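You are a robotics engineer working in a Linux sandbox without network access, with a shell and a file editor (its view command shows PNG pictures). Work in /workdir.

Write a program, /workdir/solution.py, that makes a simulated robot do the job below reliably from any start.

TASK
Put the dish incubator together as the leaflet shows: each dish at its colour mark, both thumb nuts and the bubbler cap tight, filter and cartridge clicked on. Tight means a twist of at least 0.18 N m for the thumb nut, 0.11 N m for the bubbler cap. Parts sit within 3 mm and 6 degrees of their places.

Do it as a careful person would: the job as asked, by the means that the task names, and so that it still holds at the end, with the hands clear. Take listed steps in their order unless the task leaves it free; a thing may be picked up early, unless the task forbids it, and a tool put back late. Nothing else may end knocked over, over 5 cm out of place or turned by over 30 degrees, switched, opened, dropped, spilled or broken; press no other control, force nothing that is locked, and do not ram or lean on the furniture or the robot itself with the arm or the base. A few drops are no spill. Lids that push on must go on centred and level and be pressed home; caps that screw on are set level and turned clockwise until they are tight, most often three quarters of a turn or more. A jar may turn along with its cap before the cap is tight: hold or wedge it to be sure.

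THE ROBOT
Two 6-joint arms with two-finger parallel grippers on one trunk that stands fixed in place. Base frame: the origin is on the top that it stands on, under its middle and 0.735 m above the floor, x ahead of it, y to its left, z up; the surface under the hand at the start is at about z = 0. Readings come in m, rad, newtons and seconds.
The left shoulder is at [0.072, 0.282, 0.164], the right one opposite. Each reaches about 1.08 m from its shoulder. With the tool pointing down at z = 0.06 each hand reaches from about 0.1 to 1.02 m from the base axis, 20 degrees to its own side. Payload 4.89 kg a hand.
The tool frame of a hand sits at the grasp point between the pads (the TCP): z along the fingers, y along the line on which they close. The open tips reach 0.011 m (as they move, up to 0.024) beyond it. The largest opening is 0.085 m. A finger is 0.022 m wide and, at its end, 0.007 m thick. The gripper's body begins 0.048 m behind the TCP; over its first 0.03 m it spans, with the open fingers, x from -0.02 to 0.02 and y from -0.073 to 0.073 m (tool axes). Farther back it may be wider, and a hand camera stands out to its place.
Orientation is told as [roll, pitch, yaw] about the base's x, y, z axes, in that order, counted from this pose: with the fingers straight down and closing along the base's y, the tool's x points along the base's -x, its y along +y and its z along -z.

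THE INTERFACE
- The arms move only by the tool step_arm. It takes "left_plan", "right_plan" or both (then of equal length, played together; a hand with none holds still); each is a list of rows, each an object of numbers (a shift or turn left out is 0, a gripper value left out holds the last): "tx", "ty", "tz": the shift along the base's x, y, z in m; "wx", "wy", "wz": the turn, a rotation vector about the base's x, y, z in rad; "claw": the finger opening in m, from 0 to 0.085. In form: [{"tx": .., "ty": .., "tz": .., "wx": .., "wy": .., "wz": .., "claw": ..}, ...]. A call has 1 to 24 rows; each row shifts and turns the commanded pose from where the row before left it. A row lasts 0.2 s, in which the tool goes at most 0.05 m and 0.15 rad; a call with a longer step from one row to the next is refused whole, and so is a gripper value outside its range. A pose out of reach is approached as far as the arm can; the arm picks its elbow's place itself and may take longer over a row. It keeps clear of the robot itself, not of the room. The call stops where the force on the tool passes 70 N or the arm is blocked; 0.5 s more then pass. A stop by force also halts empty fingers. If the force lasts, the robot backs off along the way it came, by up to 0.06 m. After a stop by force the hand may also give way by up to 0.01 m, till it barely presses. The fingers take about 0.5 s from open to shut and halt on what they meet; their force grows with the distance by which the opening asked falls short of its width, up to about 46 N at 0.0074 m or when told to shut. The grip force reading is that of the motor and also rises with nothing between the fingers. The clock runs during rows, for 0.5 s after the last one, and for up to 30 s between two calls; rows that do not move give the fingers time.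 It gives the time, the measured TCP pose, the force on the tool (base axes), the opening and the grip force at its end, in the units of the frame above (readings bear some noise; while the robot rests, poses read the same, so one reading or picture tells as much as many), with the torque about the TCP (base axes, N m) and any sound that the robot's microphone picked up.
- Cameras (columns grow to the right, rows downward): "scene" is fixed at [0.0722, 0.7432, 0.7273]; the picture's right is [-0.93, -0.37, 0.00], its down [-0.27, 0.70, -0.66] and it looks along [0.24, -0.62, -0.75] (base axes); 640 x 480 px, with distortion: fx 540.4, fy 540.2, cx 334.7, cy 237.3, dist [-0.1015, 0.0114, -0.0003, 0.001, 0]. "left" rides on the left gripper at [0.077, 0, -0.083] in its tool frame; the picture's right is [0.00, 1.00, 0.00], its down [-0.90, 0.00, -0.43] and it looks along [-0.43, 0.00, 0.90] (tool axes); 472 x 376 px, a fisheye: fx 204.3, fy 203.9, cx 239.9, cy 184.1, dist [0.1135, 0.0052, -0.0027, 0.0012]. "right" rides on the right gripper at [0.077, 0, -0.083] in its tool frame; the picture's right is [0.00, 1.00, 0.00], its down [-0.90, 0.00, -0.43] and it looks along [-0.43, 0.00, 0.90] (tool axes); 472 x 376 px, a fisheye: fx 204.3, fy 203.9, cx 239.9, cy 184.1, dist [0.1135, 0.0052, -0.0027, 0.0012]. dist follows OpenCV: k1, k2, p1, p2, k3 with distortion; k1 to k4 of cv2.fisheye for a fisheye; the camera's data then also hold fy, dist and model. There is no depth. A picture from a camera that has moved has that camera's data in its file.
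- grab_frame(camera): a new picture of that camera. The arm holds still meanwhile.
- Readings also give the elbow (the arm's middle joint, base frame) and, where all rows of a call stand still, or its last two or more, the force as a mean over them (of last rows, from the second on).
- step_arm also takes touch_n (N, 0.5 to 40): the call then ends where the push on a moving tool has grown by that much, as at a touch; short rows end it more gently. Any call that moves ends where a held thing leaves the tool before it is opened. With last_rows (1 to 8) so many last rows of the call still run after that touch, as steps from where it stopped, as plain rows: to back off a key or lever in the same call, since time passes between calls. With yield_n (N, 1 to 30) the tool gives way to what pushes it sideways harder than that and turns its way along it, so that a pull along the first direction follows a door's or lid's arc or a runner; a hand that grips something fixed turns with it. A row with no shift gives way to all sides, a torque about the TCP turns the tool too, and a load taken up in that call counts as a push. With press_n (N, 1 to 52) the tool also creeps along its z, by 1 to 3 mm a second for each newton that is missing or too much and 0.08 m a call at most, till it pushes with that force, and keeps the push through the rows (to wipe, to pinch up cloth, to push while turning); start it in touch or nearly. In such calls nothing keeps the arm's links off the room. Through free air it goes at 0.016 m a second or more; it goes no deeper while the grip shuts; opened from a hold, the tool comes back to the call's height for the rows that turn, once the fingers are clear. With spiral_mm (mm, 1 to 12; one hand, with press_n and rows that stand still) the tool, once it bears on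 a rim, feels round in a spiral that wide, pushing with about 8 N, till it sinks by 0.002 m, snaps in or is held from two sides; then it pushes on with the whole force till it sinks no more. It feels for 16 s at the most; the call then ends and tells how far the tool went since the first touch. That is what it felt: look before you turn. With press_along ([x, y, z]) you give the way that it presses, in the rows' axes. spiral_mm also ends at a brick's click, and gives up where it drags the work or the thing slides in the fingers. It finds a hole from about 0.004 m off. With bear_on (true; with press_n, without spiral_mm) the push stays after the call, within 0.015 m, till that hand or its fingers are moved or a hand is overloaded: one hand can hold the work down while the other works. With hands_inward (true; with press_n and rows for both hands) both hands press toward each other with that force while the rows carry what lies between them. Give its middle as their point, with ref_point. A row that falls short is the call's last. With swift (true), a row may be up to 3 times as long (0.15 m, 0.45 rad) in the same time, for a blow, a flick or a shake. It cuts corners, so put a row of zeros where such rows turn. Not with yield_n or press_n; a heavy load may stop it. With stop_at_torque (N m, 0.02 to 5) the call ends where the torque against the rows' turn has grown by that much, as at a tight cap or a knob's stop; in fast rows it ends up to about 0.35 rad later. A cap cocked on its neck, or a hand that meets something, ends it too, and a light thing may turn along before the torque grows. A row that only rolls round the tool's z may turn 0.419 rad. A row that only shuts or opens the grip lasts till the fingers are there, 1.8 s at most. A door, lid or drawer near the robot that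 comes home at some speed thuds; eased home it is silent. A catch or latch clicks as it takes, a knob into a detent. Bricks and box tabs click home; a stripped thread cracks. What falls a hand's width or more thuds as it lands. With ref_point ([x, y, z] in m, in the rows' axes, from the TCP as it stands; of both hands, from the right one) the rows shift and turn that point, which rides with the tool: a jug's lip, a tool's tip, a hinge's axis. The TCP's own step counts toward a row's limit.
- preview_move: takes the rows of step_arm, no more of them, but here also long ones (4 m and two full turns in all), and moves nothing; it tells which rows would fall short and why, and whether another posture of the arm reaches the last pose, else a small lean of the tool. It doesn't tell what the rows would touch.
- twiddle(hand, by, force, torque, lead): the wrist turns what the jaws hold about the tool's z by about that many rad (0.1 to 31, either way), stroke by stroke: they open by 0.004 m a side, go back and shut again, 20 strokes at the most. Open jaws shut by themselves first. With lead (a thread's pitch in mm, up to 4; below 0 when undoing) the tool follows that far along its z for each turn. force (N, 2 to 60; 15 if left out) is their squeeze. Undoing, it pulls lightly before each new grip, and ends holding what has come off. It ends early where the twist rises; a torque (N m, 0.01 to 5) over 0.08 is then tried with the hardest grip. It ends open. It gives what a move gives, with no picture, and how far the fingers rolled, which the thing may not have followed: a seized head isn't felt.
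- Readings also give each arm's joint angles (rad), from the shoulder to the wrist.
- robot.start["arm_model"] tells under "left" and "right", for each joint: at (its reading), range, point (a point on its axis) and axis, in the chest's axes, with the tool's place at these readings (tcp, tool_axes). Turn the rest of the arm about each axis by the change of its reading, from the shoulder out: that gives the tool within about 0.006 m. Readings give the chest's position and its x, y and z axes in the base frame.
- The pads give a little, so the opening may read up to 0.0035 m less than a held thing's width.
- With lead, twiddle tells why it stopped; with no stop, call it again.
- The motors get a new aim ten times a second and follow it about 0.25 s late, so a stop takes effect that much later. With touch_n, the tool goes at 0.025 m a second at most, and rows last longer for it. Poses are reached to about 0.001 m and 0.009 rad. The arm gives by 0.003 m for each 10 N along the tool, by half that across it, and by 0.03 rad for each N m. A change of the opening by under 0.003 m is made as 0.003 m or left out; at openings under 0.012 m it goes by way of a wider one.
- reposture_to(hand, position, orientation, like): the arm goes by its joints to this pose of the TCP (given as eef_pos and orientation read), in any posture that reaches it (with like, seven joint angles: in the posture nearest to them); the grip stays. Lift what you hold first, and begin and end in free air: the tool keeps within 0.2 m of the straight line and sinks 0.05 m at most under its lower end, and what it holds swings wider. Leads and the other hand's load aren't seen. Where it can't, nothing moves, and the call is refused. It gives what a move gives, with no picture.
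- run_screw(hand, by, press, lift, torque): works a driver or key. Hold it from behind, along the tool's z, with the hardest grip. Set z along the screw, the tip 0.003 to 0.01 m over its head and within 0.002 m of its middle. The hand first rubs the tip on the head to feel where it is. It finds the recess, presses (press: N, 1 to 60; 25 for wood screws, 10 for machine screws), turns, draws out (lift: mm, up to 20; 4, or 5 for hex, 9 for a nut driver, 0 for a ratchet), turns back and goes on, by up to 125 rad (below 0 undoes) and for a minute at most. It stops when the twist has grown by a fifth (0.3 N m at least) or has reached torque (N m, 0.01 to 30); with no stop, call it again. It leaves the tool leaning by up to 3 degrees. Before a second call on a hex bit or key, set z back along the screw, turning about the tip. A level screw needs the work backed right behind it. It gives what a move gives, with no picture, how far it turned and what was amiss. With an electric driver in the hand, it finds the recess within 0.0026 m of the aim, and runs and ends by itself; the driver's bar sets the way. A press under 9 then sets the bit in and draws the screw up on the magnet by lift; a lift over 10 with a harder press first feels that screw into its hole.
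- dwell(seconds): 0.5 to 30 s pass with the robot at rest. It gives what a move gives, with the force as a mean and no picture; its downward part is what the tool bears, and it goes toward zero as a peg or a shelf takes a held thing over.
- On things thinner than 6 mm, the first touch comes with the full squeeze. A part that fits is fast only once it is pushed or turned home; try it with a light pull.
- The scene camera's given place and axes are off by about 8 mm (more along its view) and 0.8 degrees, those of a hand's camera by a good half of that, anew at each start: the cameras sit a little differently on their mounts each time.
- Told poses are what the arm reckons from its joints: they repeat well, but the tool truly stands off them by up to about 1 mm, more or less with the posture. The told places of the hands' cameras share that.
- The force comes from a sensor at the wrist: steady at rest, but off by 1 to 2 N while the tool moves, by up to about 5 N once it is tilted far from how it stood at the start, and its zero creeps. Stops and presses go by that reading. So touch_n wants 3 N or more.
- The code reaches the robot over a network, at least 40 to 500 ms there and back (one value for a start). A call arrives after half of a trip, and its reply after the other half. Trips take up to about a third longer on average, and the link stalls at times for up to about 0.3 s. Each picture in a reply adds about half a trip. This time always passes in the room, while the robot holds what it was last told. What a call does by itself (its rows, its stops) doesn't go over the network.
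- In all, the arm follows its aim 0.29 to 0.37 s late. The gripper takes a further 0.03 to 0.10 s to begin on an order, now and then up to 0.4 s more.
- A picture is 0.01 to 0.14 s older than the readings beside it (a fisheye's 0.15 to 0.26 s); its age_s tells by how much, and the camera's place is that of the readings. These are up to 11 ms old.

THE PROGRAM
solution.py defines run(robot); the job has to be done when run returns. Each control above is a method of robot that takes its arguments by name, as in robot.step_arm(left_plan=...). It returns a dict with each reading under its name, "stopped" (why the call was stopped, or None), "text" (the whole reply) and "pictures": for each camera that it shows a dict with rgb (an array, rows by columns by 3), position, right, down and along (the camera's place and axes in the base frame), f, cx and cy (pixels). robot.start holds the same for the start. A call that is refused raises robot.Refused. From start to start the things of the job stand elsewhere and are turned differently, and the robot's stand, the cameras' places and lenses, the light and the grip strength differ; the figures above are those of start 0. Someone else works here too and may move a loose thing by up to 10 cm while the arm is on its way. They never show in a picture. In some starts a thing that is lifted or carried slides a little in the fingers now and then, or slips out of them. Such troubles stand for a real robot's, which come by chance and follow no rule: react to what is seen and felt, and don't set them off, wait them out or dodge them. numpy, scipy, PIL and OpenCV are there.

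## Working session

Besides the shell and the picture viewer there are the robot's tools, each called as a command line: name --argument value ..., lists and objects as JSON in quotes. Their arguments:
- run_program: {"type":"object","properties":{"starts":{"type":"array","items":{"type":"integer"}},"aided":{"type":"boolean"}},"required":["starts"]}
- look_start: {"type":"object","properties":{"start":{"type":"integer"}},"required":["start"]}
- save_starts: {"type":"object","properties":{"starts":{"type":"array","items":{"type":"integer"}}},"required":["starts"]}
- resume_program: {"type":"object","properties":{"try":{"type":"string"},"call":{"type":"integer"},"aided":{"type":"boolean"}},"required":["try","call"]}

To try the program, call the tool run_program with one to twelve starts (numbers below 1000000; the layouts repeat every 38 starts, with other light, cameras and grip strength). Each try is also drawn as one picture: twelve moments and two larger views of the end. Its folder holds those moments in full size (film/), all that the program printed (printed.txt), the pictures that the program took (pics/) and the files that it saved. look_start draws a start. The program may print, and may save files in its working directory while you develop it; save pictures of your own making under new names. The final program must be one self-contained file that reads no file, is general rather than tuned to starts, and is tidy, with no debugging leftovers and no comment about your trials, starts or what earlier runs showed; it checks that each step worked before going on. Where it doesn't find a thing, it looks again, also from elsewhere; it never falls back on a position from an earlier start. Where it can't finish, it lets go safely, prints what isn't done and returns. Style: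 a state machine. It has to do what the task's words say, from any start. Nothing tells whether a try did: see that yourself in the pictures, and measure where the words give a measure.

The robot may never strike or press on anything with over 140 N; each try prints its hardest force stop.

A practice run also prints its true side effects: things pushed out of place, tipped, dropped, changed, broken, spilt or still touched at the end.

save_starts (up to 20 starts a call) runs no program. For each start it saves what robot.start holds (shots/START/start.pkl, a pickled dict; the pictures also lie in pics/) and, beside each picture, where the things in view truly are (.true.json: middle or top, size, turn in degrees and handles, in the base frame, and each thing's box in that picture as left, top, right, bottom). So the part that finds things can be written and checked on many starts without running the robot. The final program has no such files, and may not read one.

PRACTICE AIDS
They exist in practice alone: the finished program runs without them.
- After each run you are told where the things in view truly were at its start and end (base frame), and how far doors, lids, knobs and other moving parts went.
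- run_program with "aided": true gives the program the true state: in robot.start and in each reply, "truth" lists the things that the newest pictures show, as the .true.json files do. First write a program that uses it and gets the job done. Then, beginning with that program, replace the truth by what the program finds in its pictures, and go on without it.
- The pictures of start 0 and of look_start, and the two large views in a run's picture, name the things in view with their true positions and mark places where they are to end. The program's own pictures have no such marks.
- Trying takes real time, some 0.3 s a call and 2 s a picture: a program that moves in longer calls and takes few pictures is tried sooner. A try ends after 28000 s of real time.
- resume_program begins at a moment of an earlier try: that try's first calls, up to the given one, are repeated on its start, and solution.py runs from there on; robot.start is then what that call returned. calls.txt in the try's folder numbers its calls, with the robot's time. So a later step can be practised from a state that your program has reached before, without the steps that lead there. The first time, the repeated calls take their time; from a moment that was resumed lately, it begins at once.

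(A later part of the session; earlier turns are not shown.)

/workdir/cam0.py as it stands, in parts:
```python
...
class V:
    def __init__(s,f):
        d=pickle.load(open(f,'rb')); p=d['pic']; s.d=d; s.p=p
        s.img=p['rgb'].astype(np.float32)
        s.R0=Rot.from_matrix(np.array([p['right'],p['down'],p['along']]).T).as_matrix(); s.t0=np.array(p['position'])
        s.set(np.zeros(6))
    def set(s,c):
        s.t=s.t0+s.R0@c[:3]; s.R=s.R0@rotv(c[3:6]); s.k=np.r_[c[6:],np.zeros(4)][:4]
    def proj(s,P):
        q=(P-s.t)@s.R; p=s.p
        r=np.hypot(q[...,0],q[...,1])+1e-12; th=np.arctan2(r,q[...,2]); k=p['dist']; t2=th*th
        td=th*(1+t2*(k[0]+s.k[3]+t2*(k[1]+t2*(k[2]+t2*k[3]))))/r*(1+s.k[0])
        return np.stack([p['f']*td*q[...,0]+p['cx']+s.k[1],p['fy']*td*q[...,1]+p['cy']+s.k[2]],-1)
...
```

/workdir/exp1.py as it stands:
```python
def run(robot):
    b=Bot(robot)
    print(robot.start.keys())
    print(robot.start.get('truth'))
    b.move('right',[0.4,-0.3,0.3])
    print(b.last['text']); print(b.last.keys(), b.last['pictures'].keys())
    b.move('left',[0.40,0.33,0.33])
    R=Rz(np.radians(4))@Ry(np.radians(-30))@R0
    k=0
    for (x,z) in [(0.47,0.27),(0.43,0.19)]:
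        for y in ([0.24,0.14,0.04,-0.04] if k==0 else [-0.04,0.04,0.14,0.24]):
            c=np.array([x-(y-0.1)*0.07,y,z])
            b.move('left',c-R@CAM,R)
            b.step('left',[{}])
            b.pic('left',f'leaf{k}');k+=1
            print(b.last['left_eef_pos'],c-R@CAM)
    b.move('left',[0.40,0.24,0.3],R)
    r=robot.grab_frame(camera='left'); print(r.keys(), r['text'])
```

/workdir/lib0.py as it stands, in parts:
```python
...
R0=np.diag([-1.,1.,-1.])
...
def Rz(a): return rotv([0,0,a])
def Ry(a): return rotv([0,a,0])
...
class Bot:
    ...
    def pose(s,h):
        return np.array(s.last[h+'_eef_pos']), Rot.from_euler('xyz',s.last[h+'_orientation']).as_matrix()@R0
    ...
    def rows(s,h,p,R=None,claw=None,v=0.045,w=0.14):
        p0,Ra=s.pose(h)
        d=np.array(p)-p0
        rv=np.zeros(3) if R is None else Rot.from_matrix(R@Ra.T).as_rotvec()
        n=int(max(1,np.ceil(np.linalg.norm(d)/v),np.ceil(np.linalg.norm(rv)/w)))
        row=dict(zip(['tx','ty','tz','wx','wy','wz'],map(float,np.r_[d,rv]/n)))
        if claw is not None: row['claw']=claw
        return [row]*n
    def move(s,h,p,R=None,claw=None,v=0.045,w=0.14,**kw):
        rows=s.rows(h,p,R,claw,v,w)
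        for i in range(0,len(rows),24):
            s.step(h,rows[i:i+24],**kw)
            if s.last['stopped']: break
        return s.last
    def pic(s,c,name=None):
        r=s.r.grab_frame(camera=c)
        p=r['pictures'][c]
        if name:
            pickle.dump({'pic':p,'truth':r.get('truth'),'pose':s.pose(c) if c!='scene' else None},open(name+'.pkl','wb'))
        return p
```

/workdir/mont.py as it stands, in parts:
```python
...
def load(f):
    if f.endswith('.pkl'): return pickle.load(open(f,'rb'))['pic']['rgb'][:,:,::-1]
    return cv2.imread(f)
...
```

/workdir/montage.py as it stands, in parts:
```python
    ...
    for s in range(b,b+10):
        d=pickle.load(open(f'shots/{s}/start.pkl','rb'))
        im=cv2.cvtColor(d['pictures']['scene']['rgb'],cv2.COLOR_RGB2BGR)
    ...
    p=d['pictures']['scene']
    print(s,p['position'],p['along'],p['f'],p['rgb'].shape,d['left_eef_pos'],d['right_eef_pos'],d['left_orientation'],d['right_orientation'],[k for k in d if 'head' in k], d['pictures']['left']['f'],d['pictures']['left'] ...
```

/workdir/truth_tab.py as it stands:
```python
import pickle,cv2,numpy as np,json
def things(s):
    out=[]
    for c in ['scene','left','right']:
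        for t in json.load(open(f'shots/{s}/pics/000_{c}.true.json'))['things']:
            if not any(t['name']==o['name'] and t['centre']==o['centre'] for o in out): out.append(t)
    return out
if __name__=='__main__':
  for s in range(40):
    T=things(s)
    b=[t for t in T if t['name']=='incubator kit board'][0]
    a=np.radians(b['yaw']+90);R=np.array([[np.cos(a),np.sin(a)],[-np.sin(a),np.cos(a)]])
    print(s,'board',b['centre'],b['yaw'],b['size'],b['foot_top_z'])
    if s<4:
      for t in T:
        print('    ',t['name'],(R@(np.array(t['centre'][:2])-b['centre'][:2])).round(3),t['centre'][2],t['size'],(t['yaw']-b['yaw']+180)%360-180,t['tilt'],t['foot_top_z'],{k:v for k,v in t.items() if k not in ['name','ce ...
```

View /workdir/runs/006_start0/film.png

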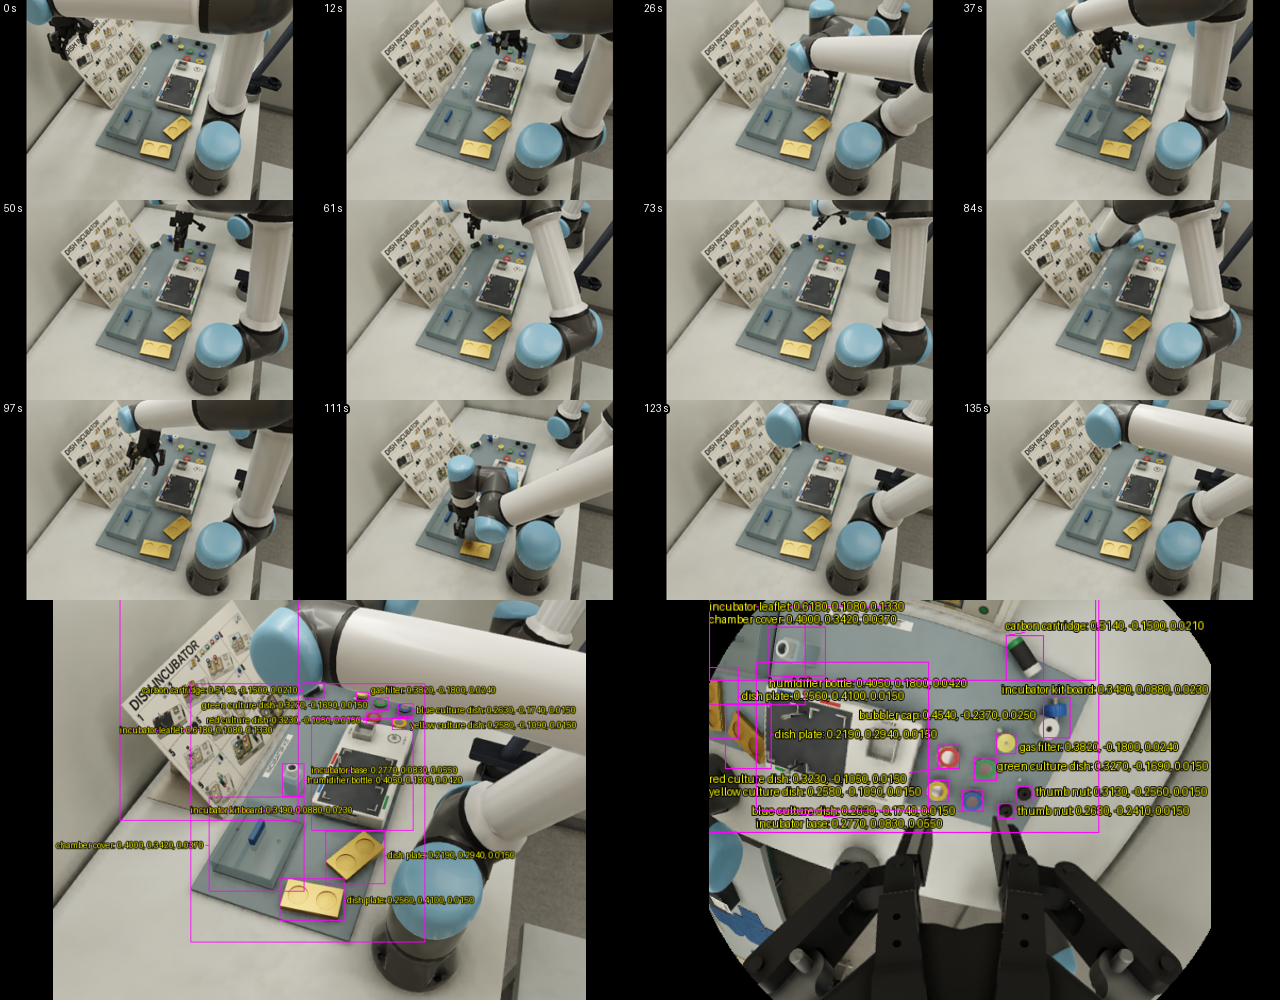

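View /workdir/view/b.png

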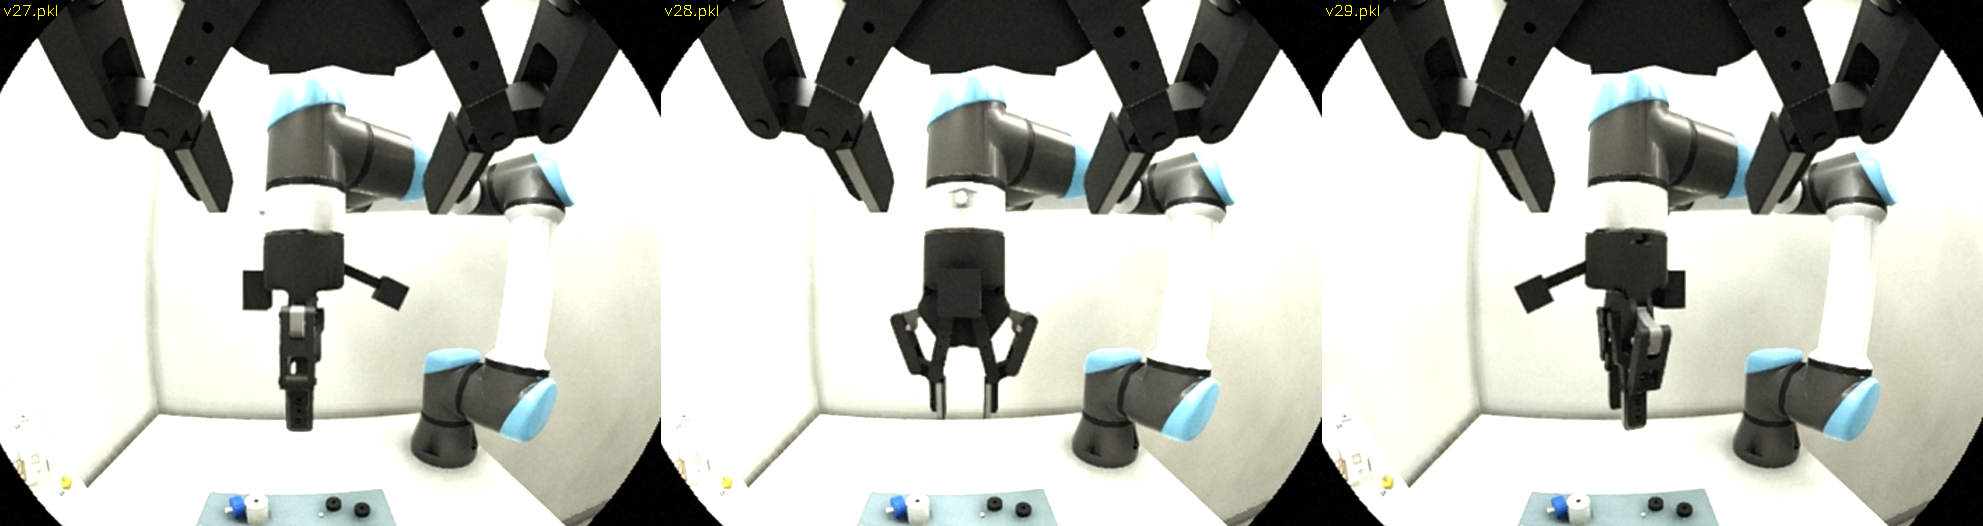

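View /workdir/view/a.png

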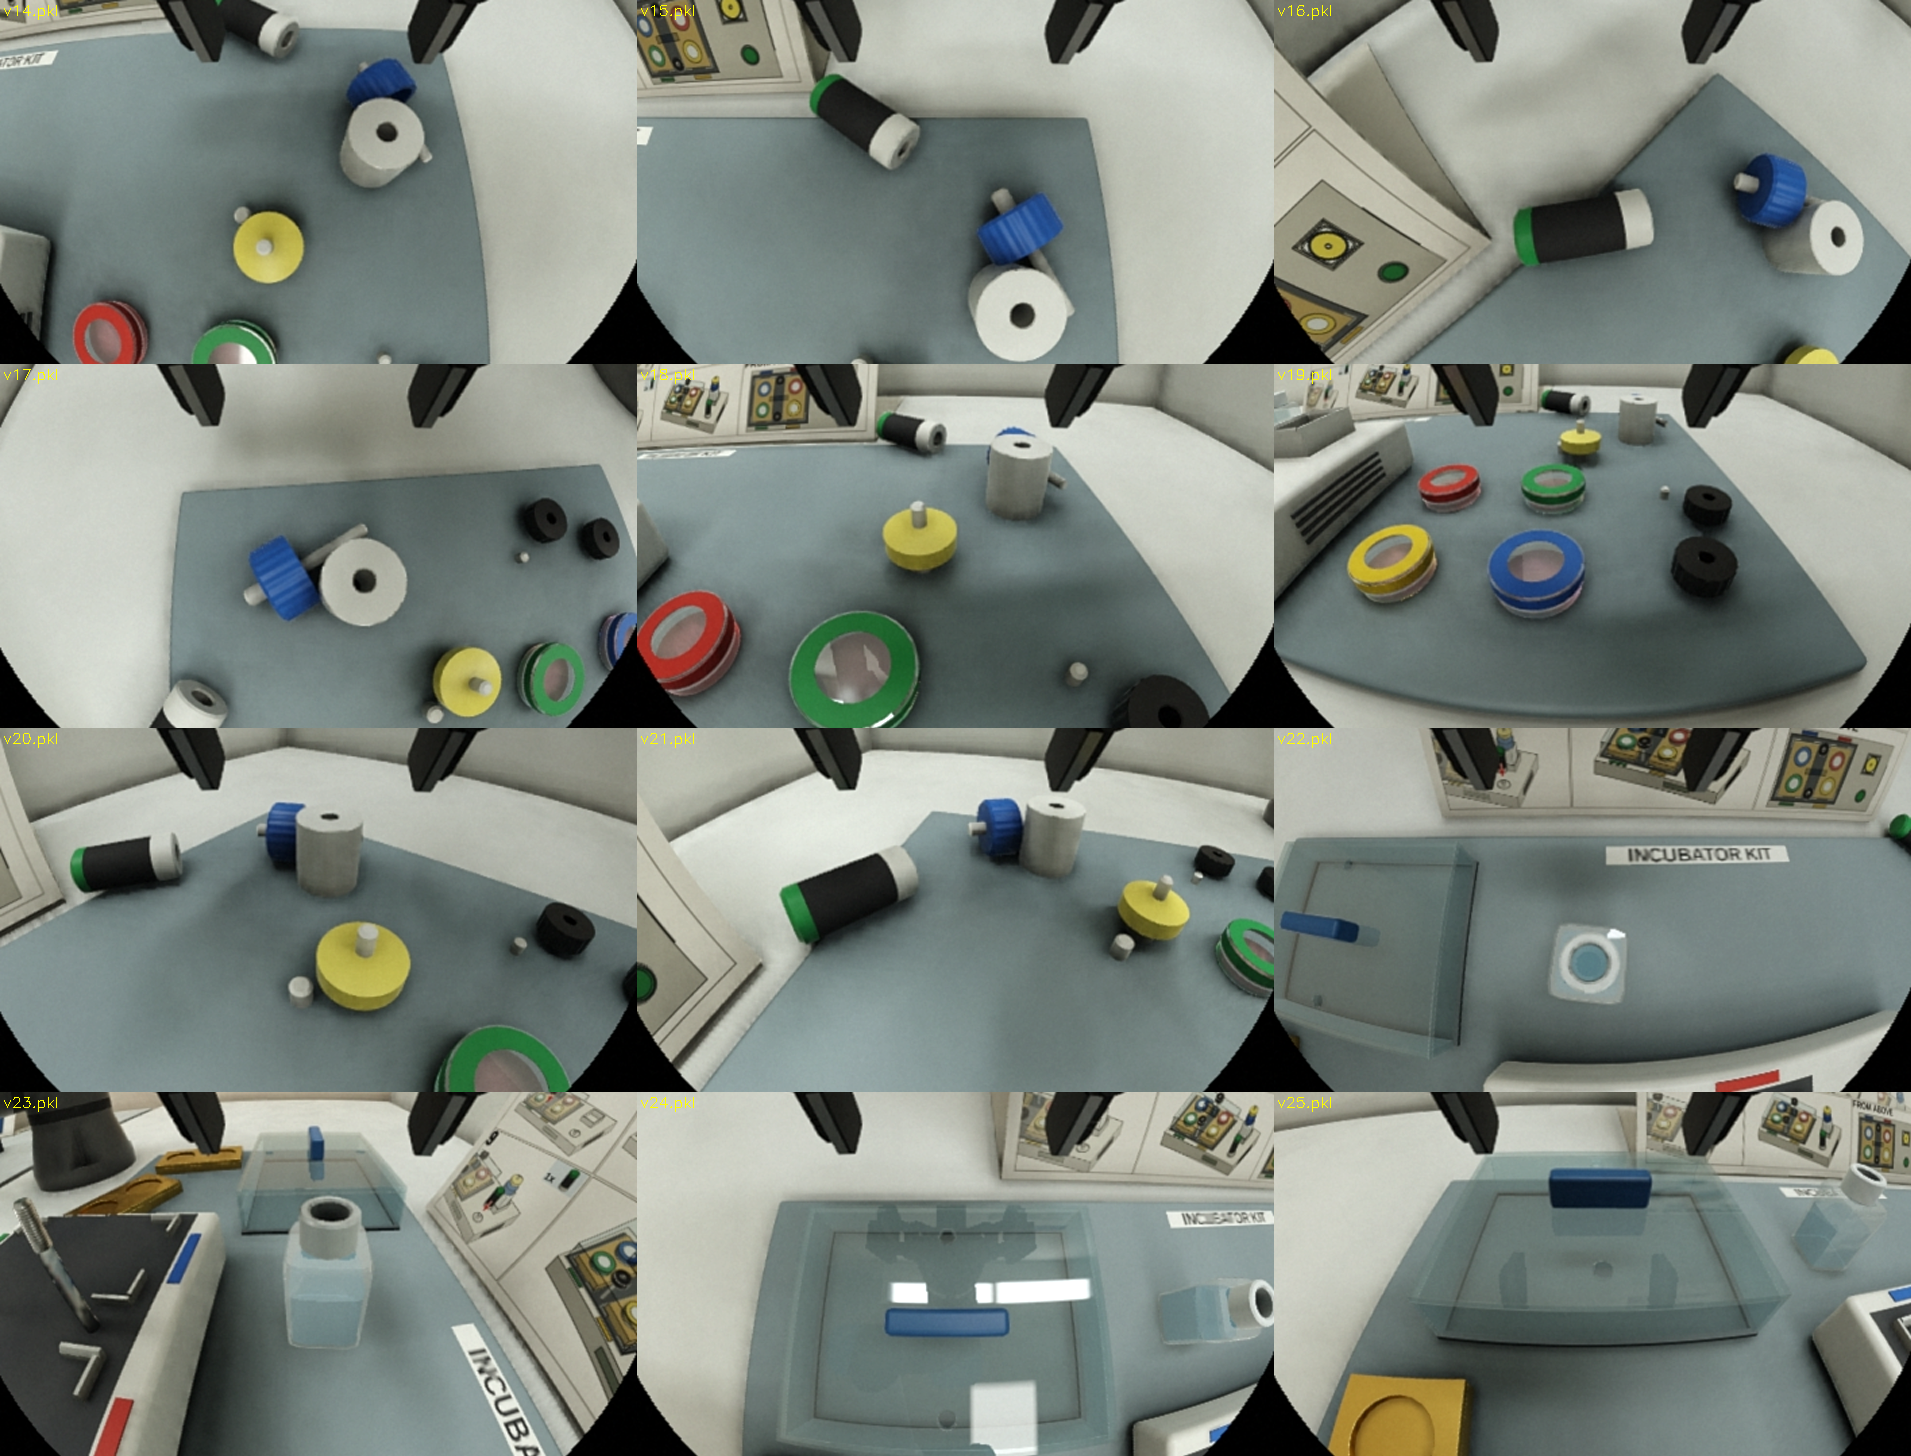

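```bash
cd /workdir; cat > walls.py <<'E'
from truth_tab import *
tiles=[]
for s in [0,1,2,3,4,5,6,7,8,10,13,14,17,18,19,22,24,26,32,34]:
    T=things(s); d=pickle.load(open(f'shots/{s}/start.pkl','rb')); p=d['pictures']['scene']
    b=[t for t in T if t['name']=='incubator kit board'][0]
    a=np.radians(b['yaw']+90); res=0.004
    U,W=np.meshgrid(np.arange(0.7,-0.6,-res),np.arange(0.95,-0.95,-res),indexing='ij')
    P=np.stack([b['centre'][0]+np.cos(a)*U-np.sin(a)*W,b['centre'][1]+np.sin(a)*U+np.cos(a)*W,U*0],-1)
    R=np.array([p['right'],p['down'],p['along']]);q=(P-p['position'])@R.T
    x=q[...,0]/q[...,2];y=q[...,1]/q[...,2];r2=x*x+y*y;k=p.get('dist',np.zeros(5));f=1+k[0]*r2+k[1]*r2*r2
    im=cv2.remap(p['rgb'],(p['f']*x*f+p['cx']).astype('f4'),(p['f']*y*f+p['cy']).astype('f4'),cv2.INTER_LINEAR)[:,:,::-1].copy()
    for v in (-.8,-.7,-.6,.6,.7,.8): cv2.line(im,(int((0.95-v)/res),0),(int((0.95-v)/res),330),(0,0,255))
    for u in (.4,.5): cv2.line(im,(0,int((.7-u)/res)),(500,int((.7-u)/res)),(0,0,255))
    cv2.putText(im,str(s),(5,25),0,1,(0,255,255),2); tiles.append(im)
    m=d['arm_model']
    print(s,b['centre'],b['yaw'],m['left']['point'][0],m['right']['point'][0],d['chest position'],d['left_eef_pos'],d['right_eef_pos'],d['left_elbow'],d['right_elbow'])
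cv2.imwrite('view/a.png',np.vstack([np.hstack(tiles[i:i+4]) for i in range(0,20,4)]))
E
python3 walls.py
```

```text
0 [0.349, 0.088, 0.023] -86.0 [0.06, 0.42, 0.0] [0.06, -0.42, 0.0] [-0.0001, -0.0, 0.1639] [0.5702, 0.3286, 0.3094] [0.5621, -0.2192, 0.2711] [0.071, 0.4143, 0.5889] [0.0979, -0.408, 0.5872]
1 [0.335, -0.118, 0.023] -81.0 [0.06, 0.42, 0.0] [0.06, -0.42, 0.0] [-0.0001, 0.0002, 0.164] [0.4739, -0.0362, 0.2842] [0.1632, -0.6614, 0.3086] [0.147, 0.3501, 0.5741] [0.1011, -0.161, 0.498]
2 [0.329, 0.031, 0.023] -90.0 [0.06, 0.42, 0.0] [0.06, -0.42, 0.0] [0.0, -0.0, 0.164] [0.6121, 0.1579, 0.3047] [0.5912, -0.3395, 0.3421] [0.1611, 0.3901, 0.5759] [0.089, -0.4162, 0.5881]
3 [0.32, -0.03, 0.023] -78.0 [0.06, 0.42, 0.0] [0.06, -0.42, 0.0] [0.0001, 0.0001, 0.164] [0.5555, 0.0795, 0.2759] [0.5533, -0.3388, 0.2629] [0.1491, 0.3769, 0.5779] [0.0601, -0.413, 0.589]
4 [0.34, 0.008, 0.023] -90.0 [0.06, 0.42, 0.0] [0.06, -0.42, 0.0] [0.0, -0.0, 0.164] [0.5558, 0.0763, 0.3637] [0.5758, -0.4455, 0.315] [0.1479, 0.377, 0.578] [0.07, -0.416, 0.5889]
5 [0.353, -0.001, 0.023] -86.0 [0.06, 0.42, 0.0] [0.06, -0.42, 0.0] [0.0, -0.0, 0.1641] [0.5201, 0.2092, 0.3269] [0.5003, -0.2541, 0.3318] [0.0561, 0.4141, 0.589] [0.0191, -0.416, 0.587]
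6 [0.33, 0.014, 0.023] -88.0 [0.06, 0.42, 0.0] [0.06, -0.42, 0.0] [0.0001, 0.0001, 0.1641] [0.5376, 0.1611, 0.3054] [0.6197, -0.3532, 0.3568] [0.094, 0.4041, 0.5871] [0.116, -0.4198, 0.5851]
7 [0.328, 0.073, 0.023] -103.0 [0.06, 0.42, 0.0] [0.06, -0.42, 0.0] [-0.0, 0.0, 0.1641] [0.519, 0.2135, 0.3501] [0.5069, -0.2405, 0.3096] [0.0521, 0.4142, 0.589] [0.032, -0.4159, 0.588]
8 [0.352, 0.064, 0.023] -99.0 [0.06, 0.42, 0.0] [0.06, -0.42, 0.0] [-0.0, -0.0, 0.1642] [0.5308, 0.1816, 0.3183] [0.4962, -0.2611, 0.2969] [0.0769, 0.409, 0.5889] [0.0149, -0.416, 0.5871]
10 [0.305, -0.054, 0.023] -77.0 [0.06, 0.42, 0.0] [0.06, -0.42, 0.0] [0.0001, -0.0001, 0.1639] [0.5569, 0.0661, 0.3013] [0.4472, -0.4706, 0.3501] [0.1541, 0.373, 0.5761] [-0.048, -0.3562, 0.57]
13 [0.351, -0.054, 0.023] -98.0 [0.06, 0.42, 0.0] [0.06, -0.42, 0.0] [0.0, -0.0001, 0.164] [0.551, 0.1072, 0.2759] [0.5019, -0.4149, 0.3126] [0.1321, 0.3871, 0.5822] [-0.0048, -0.393, 0.5831]
14 [0.34, -0.107, 0.023] -78.0 [0.06, 0.42, 0.0] [0.06, -0.42, 0.0] [0.0001, 0.0001, 0.1641] [0.3875, -0.0245, 0.3585] [0.5194, -0.6023, 0.283] [0.0899, 0.3859, 0.5871] [0.0552, -0.4071, 0.589]
17 [0.335, -0.087, 0.023] -77.0 [0.06, 0.42, 0.0] [0.06, -0.42, 0.0] [0.0002, -0.0001, 0.1641] [0.4739, -0.0265, 0.2756] [0.5792, -0.509, 0.3092] [0.1438, 0.3541, 0.576] [0.0811, -0.4221, 0.5889]
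18 [0.351, -0.083, 0.023] -88.0 [0.06, 0.42, 0.0] [0.06, -0.42, 0.0] [0.0002, -0.0001, 0.1639] [0.6014, -0.0051, 0.2866] [0.516, -0.4311, 0.3371] [0.2211, 0.3311, 0.547] [0.009, -0.3949, 0.5849]
19 [0.324, 0.099, 0.023] -92.0 [0.06, 0.42, 0.0] [0.06, -0.42, 0.0] [0.0001, 0.0001, 0.1641] [0.5129, 0.2271, 0.2753] [0.5464, -0.1281, 0.3436] [0.048, 0.4151, 0.5892] [0.1139, -0.396, 0.5852]
22 [0.322, -0.02, 0.023] -77.0 [0.06, 0.42, 0.0] [0.06, -0.42, 0.0] [-0.0, 0.0001, 0.1639] [0.5422, 0.1451, 0.2863] [0.6376, -0.4354, 0.3101] [0.1073, 0.3991, 0.5859] [0.1308, -0.4319, 0.583]
24 [0.362, 0.045, 0.023] -84.0 [0.06, 0.42, 0.0] [0.06, -0.42, 0.0] [-0.0001, 0.0001, 0.164] [0.5319, 0.1782, 0.3675] [0.5741, -0.2163, 0.3137] [0.0789, 0.409, 0.588] [0.1051, -0.4071, 0.5872]
26 [0.348, 0.001, 0.023] -96.0 [0.06, 0.42, 0.0] [0.06, -0.42, 0.0] [0.0, 0.0001, 0.1639] [0.573, 0.1562, 0.2917] [0.504, -0.2465, 0.3554] [0.1291, 0.3961, 0.5831] [0.0249, -0.416, 0.5879]
32 [0.308, -0.209, 0.023] -93.0 [0.06, 0.42, 0.0] [0.06, -0.42, 0.0] [-0.0, -0.0001, 0.164] [0.3859, -0.0421, 0.3631] [0.205, -0.791, 0.315] [0.0991, 0.3759, 0.5851] [0.064, -0.3031, 0.573]
34 [0.315, -0.023, 0.023] -80.0 [0.06, 0.42, 0.0] [0.06, -0.42, 0.0] [-0.0, 0.0001, 0.164] [0.5539, 0.0876, 0.367] [0.6367, -0.4646, 0.3152] [0.1409, 0.382, 0.5801] [0.1302, -0.4349, 0.5828]
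```

View /workdir/view/a.png

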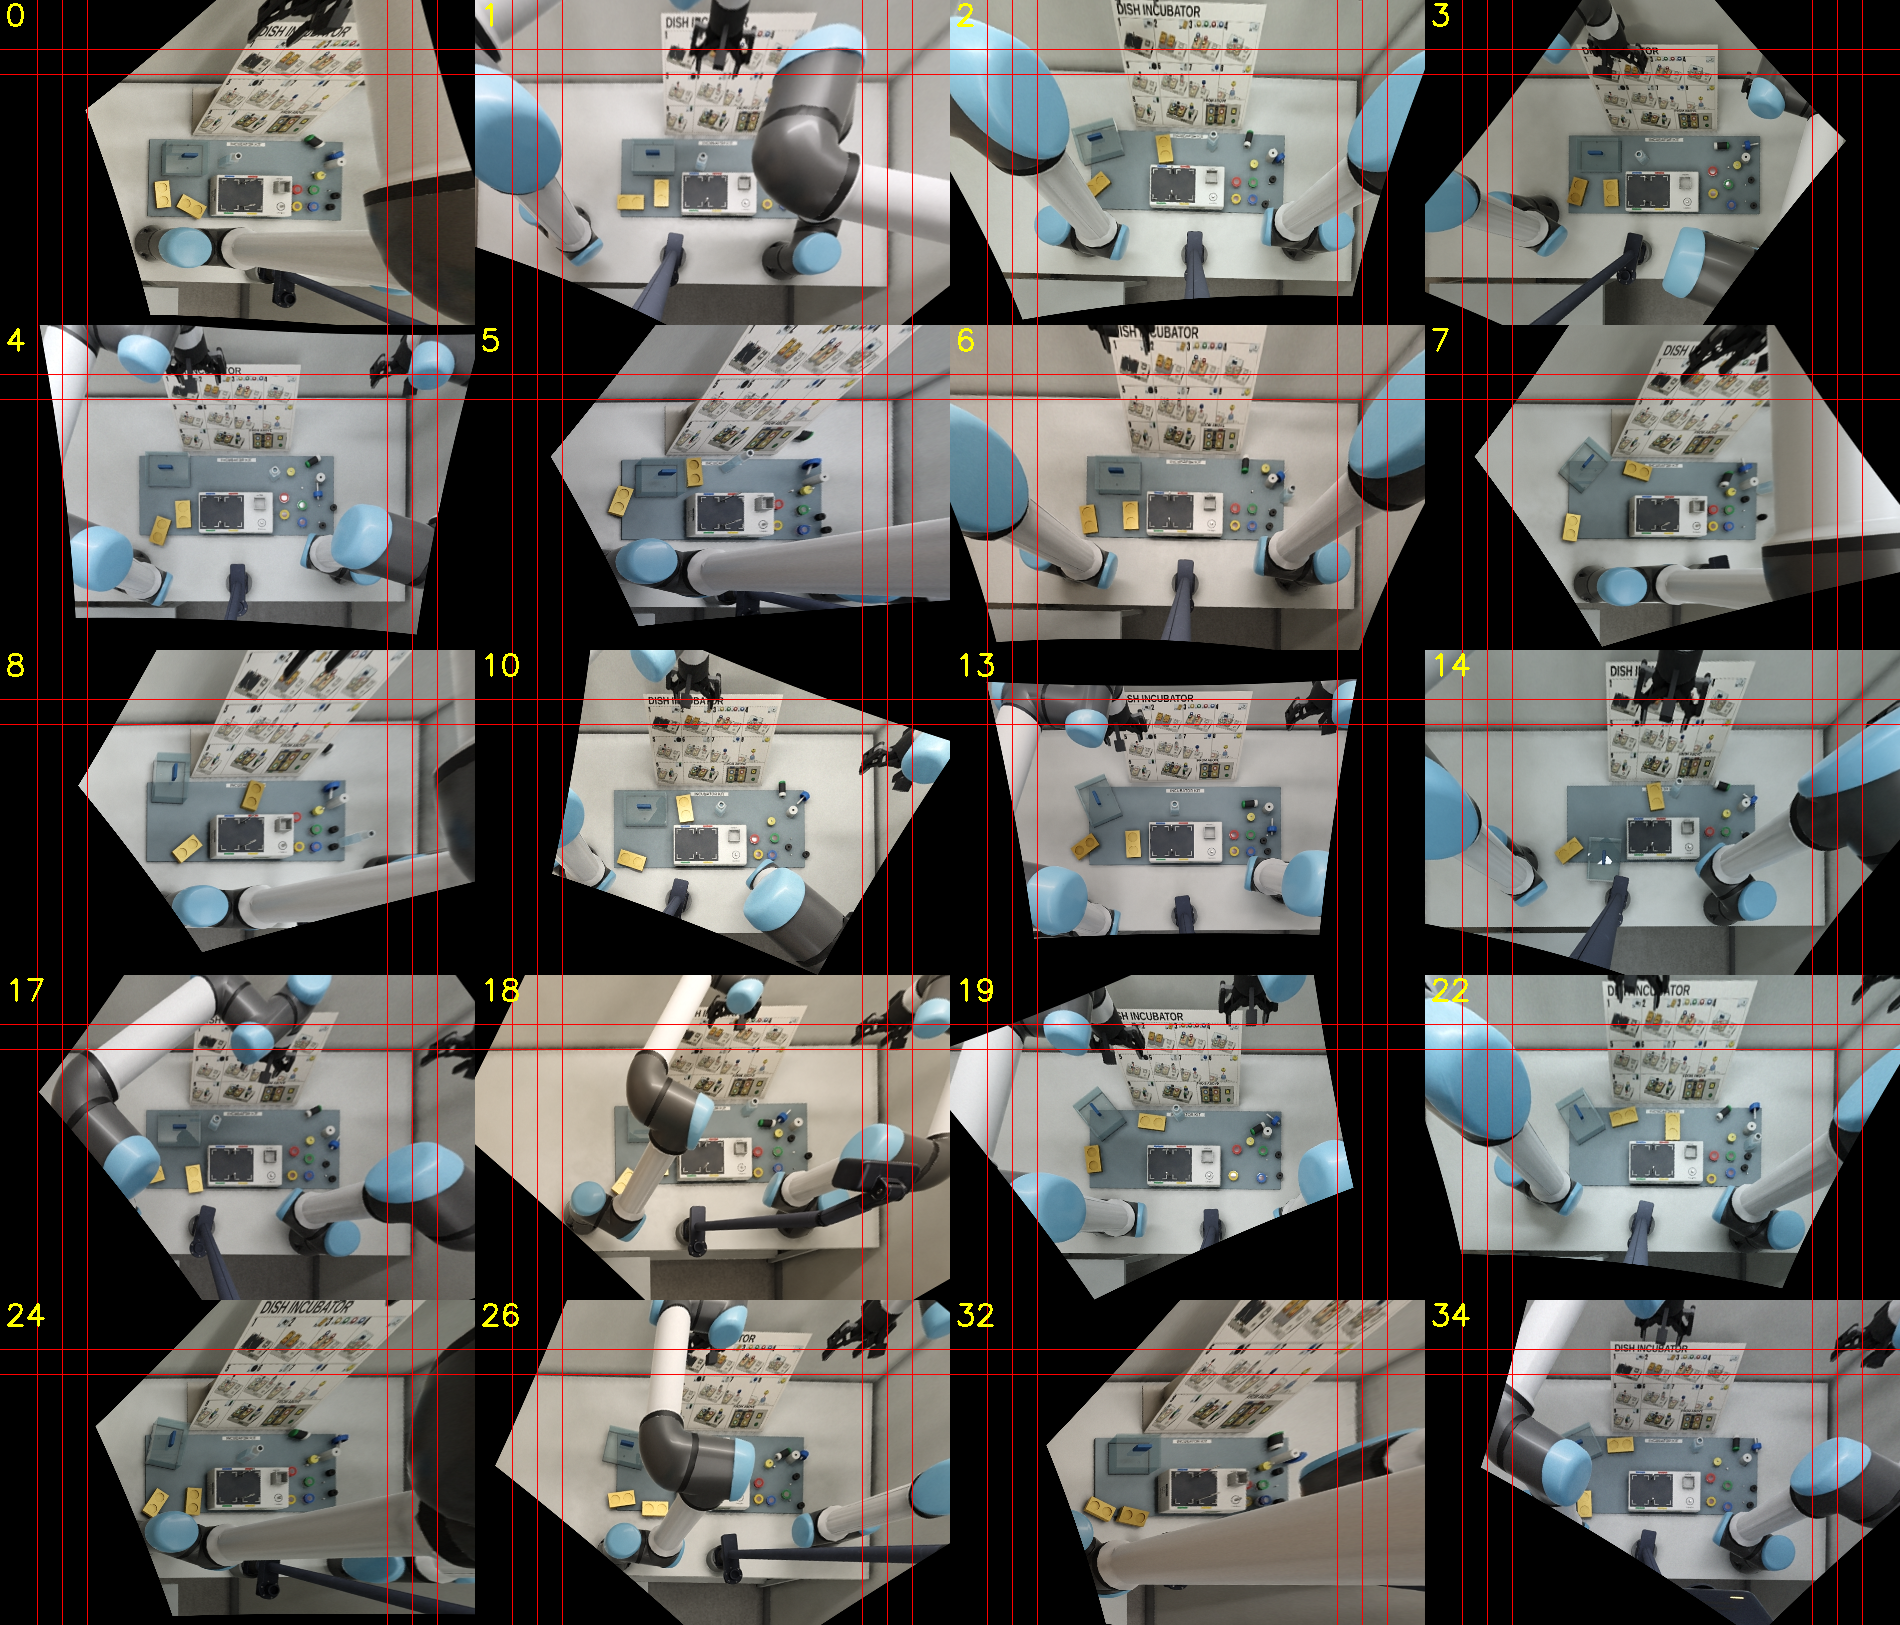

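```bash
cd /workdir
cat > ba0.py <<'E'
from cam0 import *
from scipy.optimize import least_squares
import sys
views=[V(f'runs/006_start0/v{k}.pkl') for k in range(12)]
# params: mount 6 (+4 intr), base x,y,yaw,z, dims
names=['matu','matv0','matv1','marku','markhu','markv','markhv','markc','ringu','ringv','ringr']
x0=np.r_[np.zeros(10),0.277,0.083,np.radians(4),0.046, 0.063,-0.033,0.133,0.069,0.003,0.043,0.018,0.05,-0.04,-0.1,0.0145]
def model(x):
    d=dict(zip(names,x[14:]));P=[];N=[];G=[];pol=[]
    def rect(cu,cv,hu,hv,g,m):
        for s in(1,-1):
            n=max(2,int(round(0.036*0+m[0])))
            for t in np.linspace(-1,1,m[0]+2)[1:-1]: P.append([cu+s*hu,cv+t*hv]);N.append([s,0]);G.append(g)
            for t in np.linspace(-1,1,m[1]+2)[1:-1]: P.append([cu+t*hu,cv+s*hv]);N.append([0,s]);G.append(g)
    rect(0,(d['matv0']+d['matv1'])/2,d['matu'],(d['matv1']-d['matv0'])/2,0,(30,24))
    for su in(1,-1):
        for sv in(1,-1): rect(su*d['marku'],d['markc']+sv*d['markv'],d['markhu'],d['markhv'],1,(6,1))
    for a in np.linspace(0,2*np.pi,24,endpoint=False):
        P.append([d['ringu']+d['ringr']*np.cos(a),d['ringv']+d['ringr']*np.sin(a)]);N.append([np.cos(a),np.sin(a)]);G.append(2)
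    c,s=np.cos(x[12]),np.sin(x[12]);R=np.array([[c,-s],[s,c]])
    P=np.array(P)@R.T+x[10:12];N=np.array(N)@R.T
    return np.c_[P,np.full(len(P),x[13])],np.c_[N,np.zeros(len(P))],np.array(G)
def measure(v,x,L):
    v.set(x[:10]);P,N,G=model(x);T=np.cross(N,[0,0,1.])
    p=v.proj(P);t=v.proj(P+T*1e-4)-p;t/=np.linalg.norm(t,axis=1)[:,None];n=np.c_[t[:,1],-t[:,0]]
    n*=np.sign(((v.proj(P+N*1e-4)-p)*n).sum(1))[:,None]
    ts=np.arange(-L-1,L+1.01,0.25);g=v.img.min(2)
    prof=sum(map_coordinates(g,[(p+t*o)[:,1:2]+n[:,1:2]*ts,(p+t*o)[:,0:1]+n[:,0:1]*ts],order=3,mode='nearest') for o in(-1,0,1))/3
    d=np.gradient(prof,axis=1)*4; d[G==2]=(prof[G==2].max(1)[:,None]-prof[G==2])*0.5
    i=(d*np.exp(-ts**2/(2*(L)**2)))[:,2:-2].argmax(1)+2;r=np.arange(len(P))
    a,b,c=d[r,i-1],d[r,i],d[r,i+1];o=ts[i]+0.25*np.clip(0.5*(a-c)/(a-2*b+c-1e-9),-1,1)
    ok=(b>15)&(p[:,1]<205)&(p[:,1]>4)&(np.hypot(p[:,0]-236,p[:,1]-188)<235)&(p[:,0]>4)&(p[:,0]<467)
    return p+n*o[:,None],n,ok
x=x0.copy()
for intr in (0,1):
  for L in ([5,4,3,2,2] if not intr else [2,2]):
    M=[measure(v,x,L) for v in views]
    def res(x):
        P,N,G=model(x);out=[]
        for v,(q,n,ok) in zip(views,M):
            v.set(x[:10]);out.append(((v.proj(P)-q)*n).sum(1)[ok])
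        return np.r_[np.concatenate(out),x[6:10]*np.array([100,1,1,100])*(0.01 if intr else 1e4),(x[21]-0.05)*1e5]
    r=least_squares(res,x,loss='cauchy',f_scale=0.3,x_scale='jac');x=r.x
  print('mount',(x[:3]*1000).round(2),np.degrees(x[3:6]).round(3),x[6:10].round(4),'base',x[10:14].round(5),np.degrees(x[12]),dict(zip(names,(x[14:]*1000).round(2))),np.median(abs(r.fun)))
  P,N,G=model(x)
  for v,(q,n,ok) in zip(views,M):
    v.set(x[:10]);e=((v.proj(P)-q)*n).sum(1)
    J=np.stack([((v.proj(P+np.eye(3)[k]*1e-3)-v.proj(P))*n).sum(1) for k in range(3)],1)
    g=ok&(abs(e)<1.5)
    print(g.sum(),np.median(abs(e[g])).round(2),np.linalg.lstsq(J[g],-e[g],rcond=None)[0].round(2))
  if not intr: np.save('cal006.npy',x)
E
python3 ba0.py
```

```text
mount [ 1.57 -1.51 -3.3 ] [-0.003 -0.1   -0.212] [-0. -0.  0. -0.] base [0.27698 0.08502 0.07239 0.04797] 4.147469182011061 {'matu': np.float64(63.88), 'matv0': np.float64(-32.94), 'matv1': np.float64(132.87), 'marku': np.float64(69.12), 'markhu': np.float64(3.03), 'markv': np.float64(43.08), 'markhv': np.float64(18.0), 'markc': np.float64(50.0), 'ringu': np.float64(-40.06), 'ringv': np.float64(-100.14), 'ringr': np.float64(14.39)} 0.14413584332681806
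188 0.14 [ 0.18 -0.19 -0.1 ]
106 0.12 [0.04 0.05 0.05]
163 0.16 [-0.13  0.1  -0.03]
58 0.1 [0.16 0.03 0.19]
172 0.15 [ 0.03 -0.13  0.18]
116 0.13 [-0.01 -0.08 -0.08]
89 0.13 [-0.07 -0.08  0.07]
142 0.07 [-0.02 -0.08  0.09]
188 0.15 [ 0.11  0.1  -0.05]
128 0.23 [-0.02  0.26 -0.  ]
188 0.15 [ 0.09 -0.18 -0.1 ]
182 0.19 [-0.24  0.28 -0.36]
mount [ 1.21 -1.65 -2.73] [ 0.053 -0.477 -0.273] [-3.5000e-03 -1.8014e+00 -4.1570e-01 -4.0000e-04] base [0.27697 0.08506 0.07248 0.04811] 4.153055244784121 {'matu': np.float64(63.89), 'matv0': np.float64(-32.96), 'matv1': np.float64(132.89), 'marku': np.float64(69.12), 'markhu': np.float64(3.03), 'markv': np.float64(43.09), 'markhv': np.float64(18.0), 'markc': np.float64(50.0), 'ringu': np.float64(-40.1), 'ringv': np.float64(-100.2), 'ringr': np.float64(14.4)} 0.1323105208155247
188 0.12 [ 0.17 -0.15 -0.03]
106 0.1 [0.03 0.01 0.01]
163 0.16 [-0.14  0.06 -0.03]
58 0.1 [0.17 0.03 0.13]
172 0.14 [ 0.03 -0.16  0.13]
116 0.12 [ 0.   -0.08 -0.11]
90 0.13 [-0.08 -0.06  0.01]
142 0.07 [ 0.01 -0.05  0.15]
188 0.16 [0.14 0.14 0.01]
128 0.17 [ 0.01  0.2  -0.09]
188 0.13 [ 0.08 -0.19 -0.19]
182 0.19 [-0.26  0.22 -0.12]
```

```bash
cd /workdir
cat > exp4.py <<'E'
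def run(robot):
    b=Bot(robot)
    b.move('left',[0.40,0.40,0.55])
    b.move('right',[0.42,-0.30,0.30])
    def prev(h,p,R,via=None):
        p0,Ra=b.pose(h); rows=[]
        for q,Q in (via or [])+[(p,R)]:
            rows.append(dict(zip(['tx','ty','tz','wx','wy','wz'],map(float,np.r_[np.array(q)-p0,Rot.from_matrix(Q@Ra.T).as_rotvec()]))));p0,Ra=np.array(q),Q
        return robot.preview_move(**{h+'_plan':rows})
    print(prev('right',[0.3,-0.3,0.04],R0))
    print(prev('right',[0.15,-0.38,0.04],R0))
    print(prev('right',[0.4,-0.3,0.3],Rz(3.1)@R0))
    print(prev('right',[0.1,0.0,0.1],R0))
    for az in (-30,0,40):
      for dyaw in (0,60,90,-60,-90,170):
        a=np.radians(az); R=Rz(a+np.radians(dyaw)-0.5)@R0
        far=np.array([0.06+0.4*np.cos(a),-0.42+0.4*np.sin(a),0.04]); d=-np.array([np.cos(a),np.sin(a),0])*0.015
        r=prev('right',far+d*20,R,[(far,Rz(a+np.radians(dyaw)/2-0.5)@R0),(far,R)]+[(far+d*k,R) for k in range(1,20)])
        print(az,dyaw,r['text'][:330].replace('\n',' | '))
    b.move('left',[0.45,0.30,0.55],Ry(-1.0)@R0); b.pic('left','r0')
    b.move('left',[0.45,0.20,0.55],Rz(-1.3)@Ry(-1.0)@R0); b.pic('left','r1')
    b.move('left',[0.45,0.40,0.55],Rz(1.0)@Ry(-1.0)@R0); b.pic('left','r2')
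E
cat lib0.py exp4.py > solution.py
```

```text
(no output)
```

run_program --starts '[2]'

```text
start 2: the program ran to its end; ended at 15 s after 30 calls; force stops 0; side effects: none; picture: runs/007_start2/film.png
truly, at the start (base frame, m): dish plate middle [0.41, 0.122, 0.015], turned 99.0 degrees; dish plate middle [0.262, 0.384, 0.015], turned 43.0 degrees; blue culture dish middle [0.222, -0.224, 0.015], turned -90.0 degrees; red culture dish middle [0.288, -0.159, 0.015], turned -90.0 degrees; green culture dish middle [0.287, -0.224, 0.015], turned -90.0 degrees; yellow culture dish middle [0.223, -0.159, 0.015], turned -90.0 degrees; chamber cover middle [0.424, 0.373, 0.037], turned 107.0 degrees; humidifier bottle middle [0.431, -0.062, 0.042], turned -37.0 degrees; thumb nut middle [0.205, -0.273, 0.015], turned 88.0 degrees; thumb nut middle [0.301, -0.301, 0.015], turned 35.0 degrees; bubbler cap middle [0.39, -0.318, 0.025], turned -56.0 degrees; gas filter middle [0.355, -0.225, 0.024], turned -90.0 degrees; carbon cartridge middle [0.451, -0.202, 0.021], turned -87.0 degrees; incubator leaflet middle [0.599, 0.028, 0.133], turned -90.0 degrees; incubator kit board middle [0.329, 0.031, 0.023], turned -90.0 degrees
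truly, at the end (base frame, m): dish plate middle [0.41, 0.122, 0.015], turned 99.0 degrees; dish plate middle [0.262, 0.384, 0.015], turned 43.0 degrees; blue culture dish middle [0.222, -0.224, 0.015], turned -90.0 degrees; red culture dish middle [0.288, -0.159, 0.015], turned -90.0 degrees; green culture dish middle [0.287, -0.224, 0.015], turned -90.0 degrees; yellow culture dish middle [0.223, -0.159, 0.015], turned -90.0 degrees; chamber cover middle [0.424, 0.373, 0.037], turned 107.0 degrees; humidifier bottle middle [0.431, -0.062, 0.042], turned -37.0 degrees; thumb nut middle [0.205, -0.273, 0.015], turned 88.0 degrees; thumb nut middle [0.301, -0.301, 0.015], turned 35.0 degrees; bubbler cap middle [0.39, -0.318, 0.025], turned -56.0 degrees; gas filter middle [0.355, -0.225, 0.024], turned -90.0 degrees; carbon cartridge middle [0.451, -0.202, 0.021], turned -87.0 degrees; incubator leaflet middle [0.599, 0.028, 0.133], turned -90.0 degrees; incubator kit board middle [0.329, 0.031, 0.023], turned -90.0 degrees
.0 rad; no clear posture reaches the last pose from here)
0 0 right hand would fall short: row 13, 14, 15, 16, 17, 18, 19, 20, 21, 22 (row 13: the arm would meet the robot's body; short by 0.004 m and 0.0 rad; no clear posture reaches the last pose from here)
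0 60 right hand would fall short: row 13, 14, 15, 16, 17, 18, 19, 20, 21, 22 (row 13: the arm would meet the robot's body; short by 0.004 m and 0.0 rad; no clear posture reaches the last pose from here)
0 90 right hand would fall short: row 13, 14, 15, 16, 17, 18, 19, 20, 21, 22 (row 13: the arm would meet the robot's body; short by 0.004 m and 0.0 rad; no clear posture reaches the last pose from here)
0 -60 right hand would fall short: row 13, 14, 15, 16, 17, 18, 19, 20, 21, 22 (row 13: the arm would meet the robot's body; short by 0.005 m and 0.0 rad; no clear posture reaches the last pose from here)
0 -90 right hand would fall short: row 13, 14, 15, 16, 17, 18, 19, 20, 21, 22 (row 13: the arm would meet the robot's body; short by 0.005 m and 0.0 rad; no clear posture reaches the last pose from here)
0 170 right hand would fall short: row 13, 14, 15, 16, 17, 18, 19, 20, 21, 22 (row 13: the arm would meet the robot's body; short by 0.005 m and 0.0 rad; no clear posture reaches the last pose from here)
40 0 right hand would fall short: row 13, 14, 15, 16, 17, 18, 19, 20, 21, 22 (row 13: the arm would meet the robot's body; short by 0.004 m and 0.0 rad; no clear posture reaches the last pose from here)
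40 60 right hand would fall short: row 14, 15, 16, 17, 18, 19, 20, 21, 22 (row 14: the arm would meet the robot's body; short by 0.018 m and 0.0 rad; no clear posture reaches the last pose from here)
40 90 right hand would fall short: row 13, 14, 15, 16, 17, 18, 19, 20, 21, 22 (row 13: the arm would meet the robot's body; short by 0.004 m and 0.0 rad; no clear posture reaches the last pose from here)
40 -60 right hand would fall short: row 13, 14, 15, 16, 17, 18, 19, 20, 21, 22 (row 13: the arm would meet the robot's body; short by 0.005 m and 0.0 rad; no clear posture reaches the last pose from here)
40 -90 right hand would fall short: row 13, 14, 15, 16, 17, 18, 19, 20, 21, 22 (row 13: the arm would meet the robot's body; short by 0.005 m and 0.0 rad; no clear posture reaches the last pose from here)
40 170 right hand would fall short: row 13, 14, 15, 16, 17, 18, 19, 20, 21, 22 (row 13: the arm would meet the robot's body; short by 0.005 m and 0.0 rad; no clear posture reaches the last pose from here)
```

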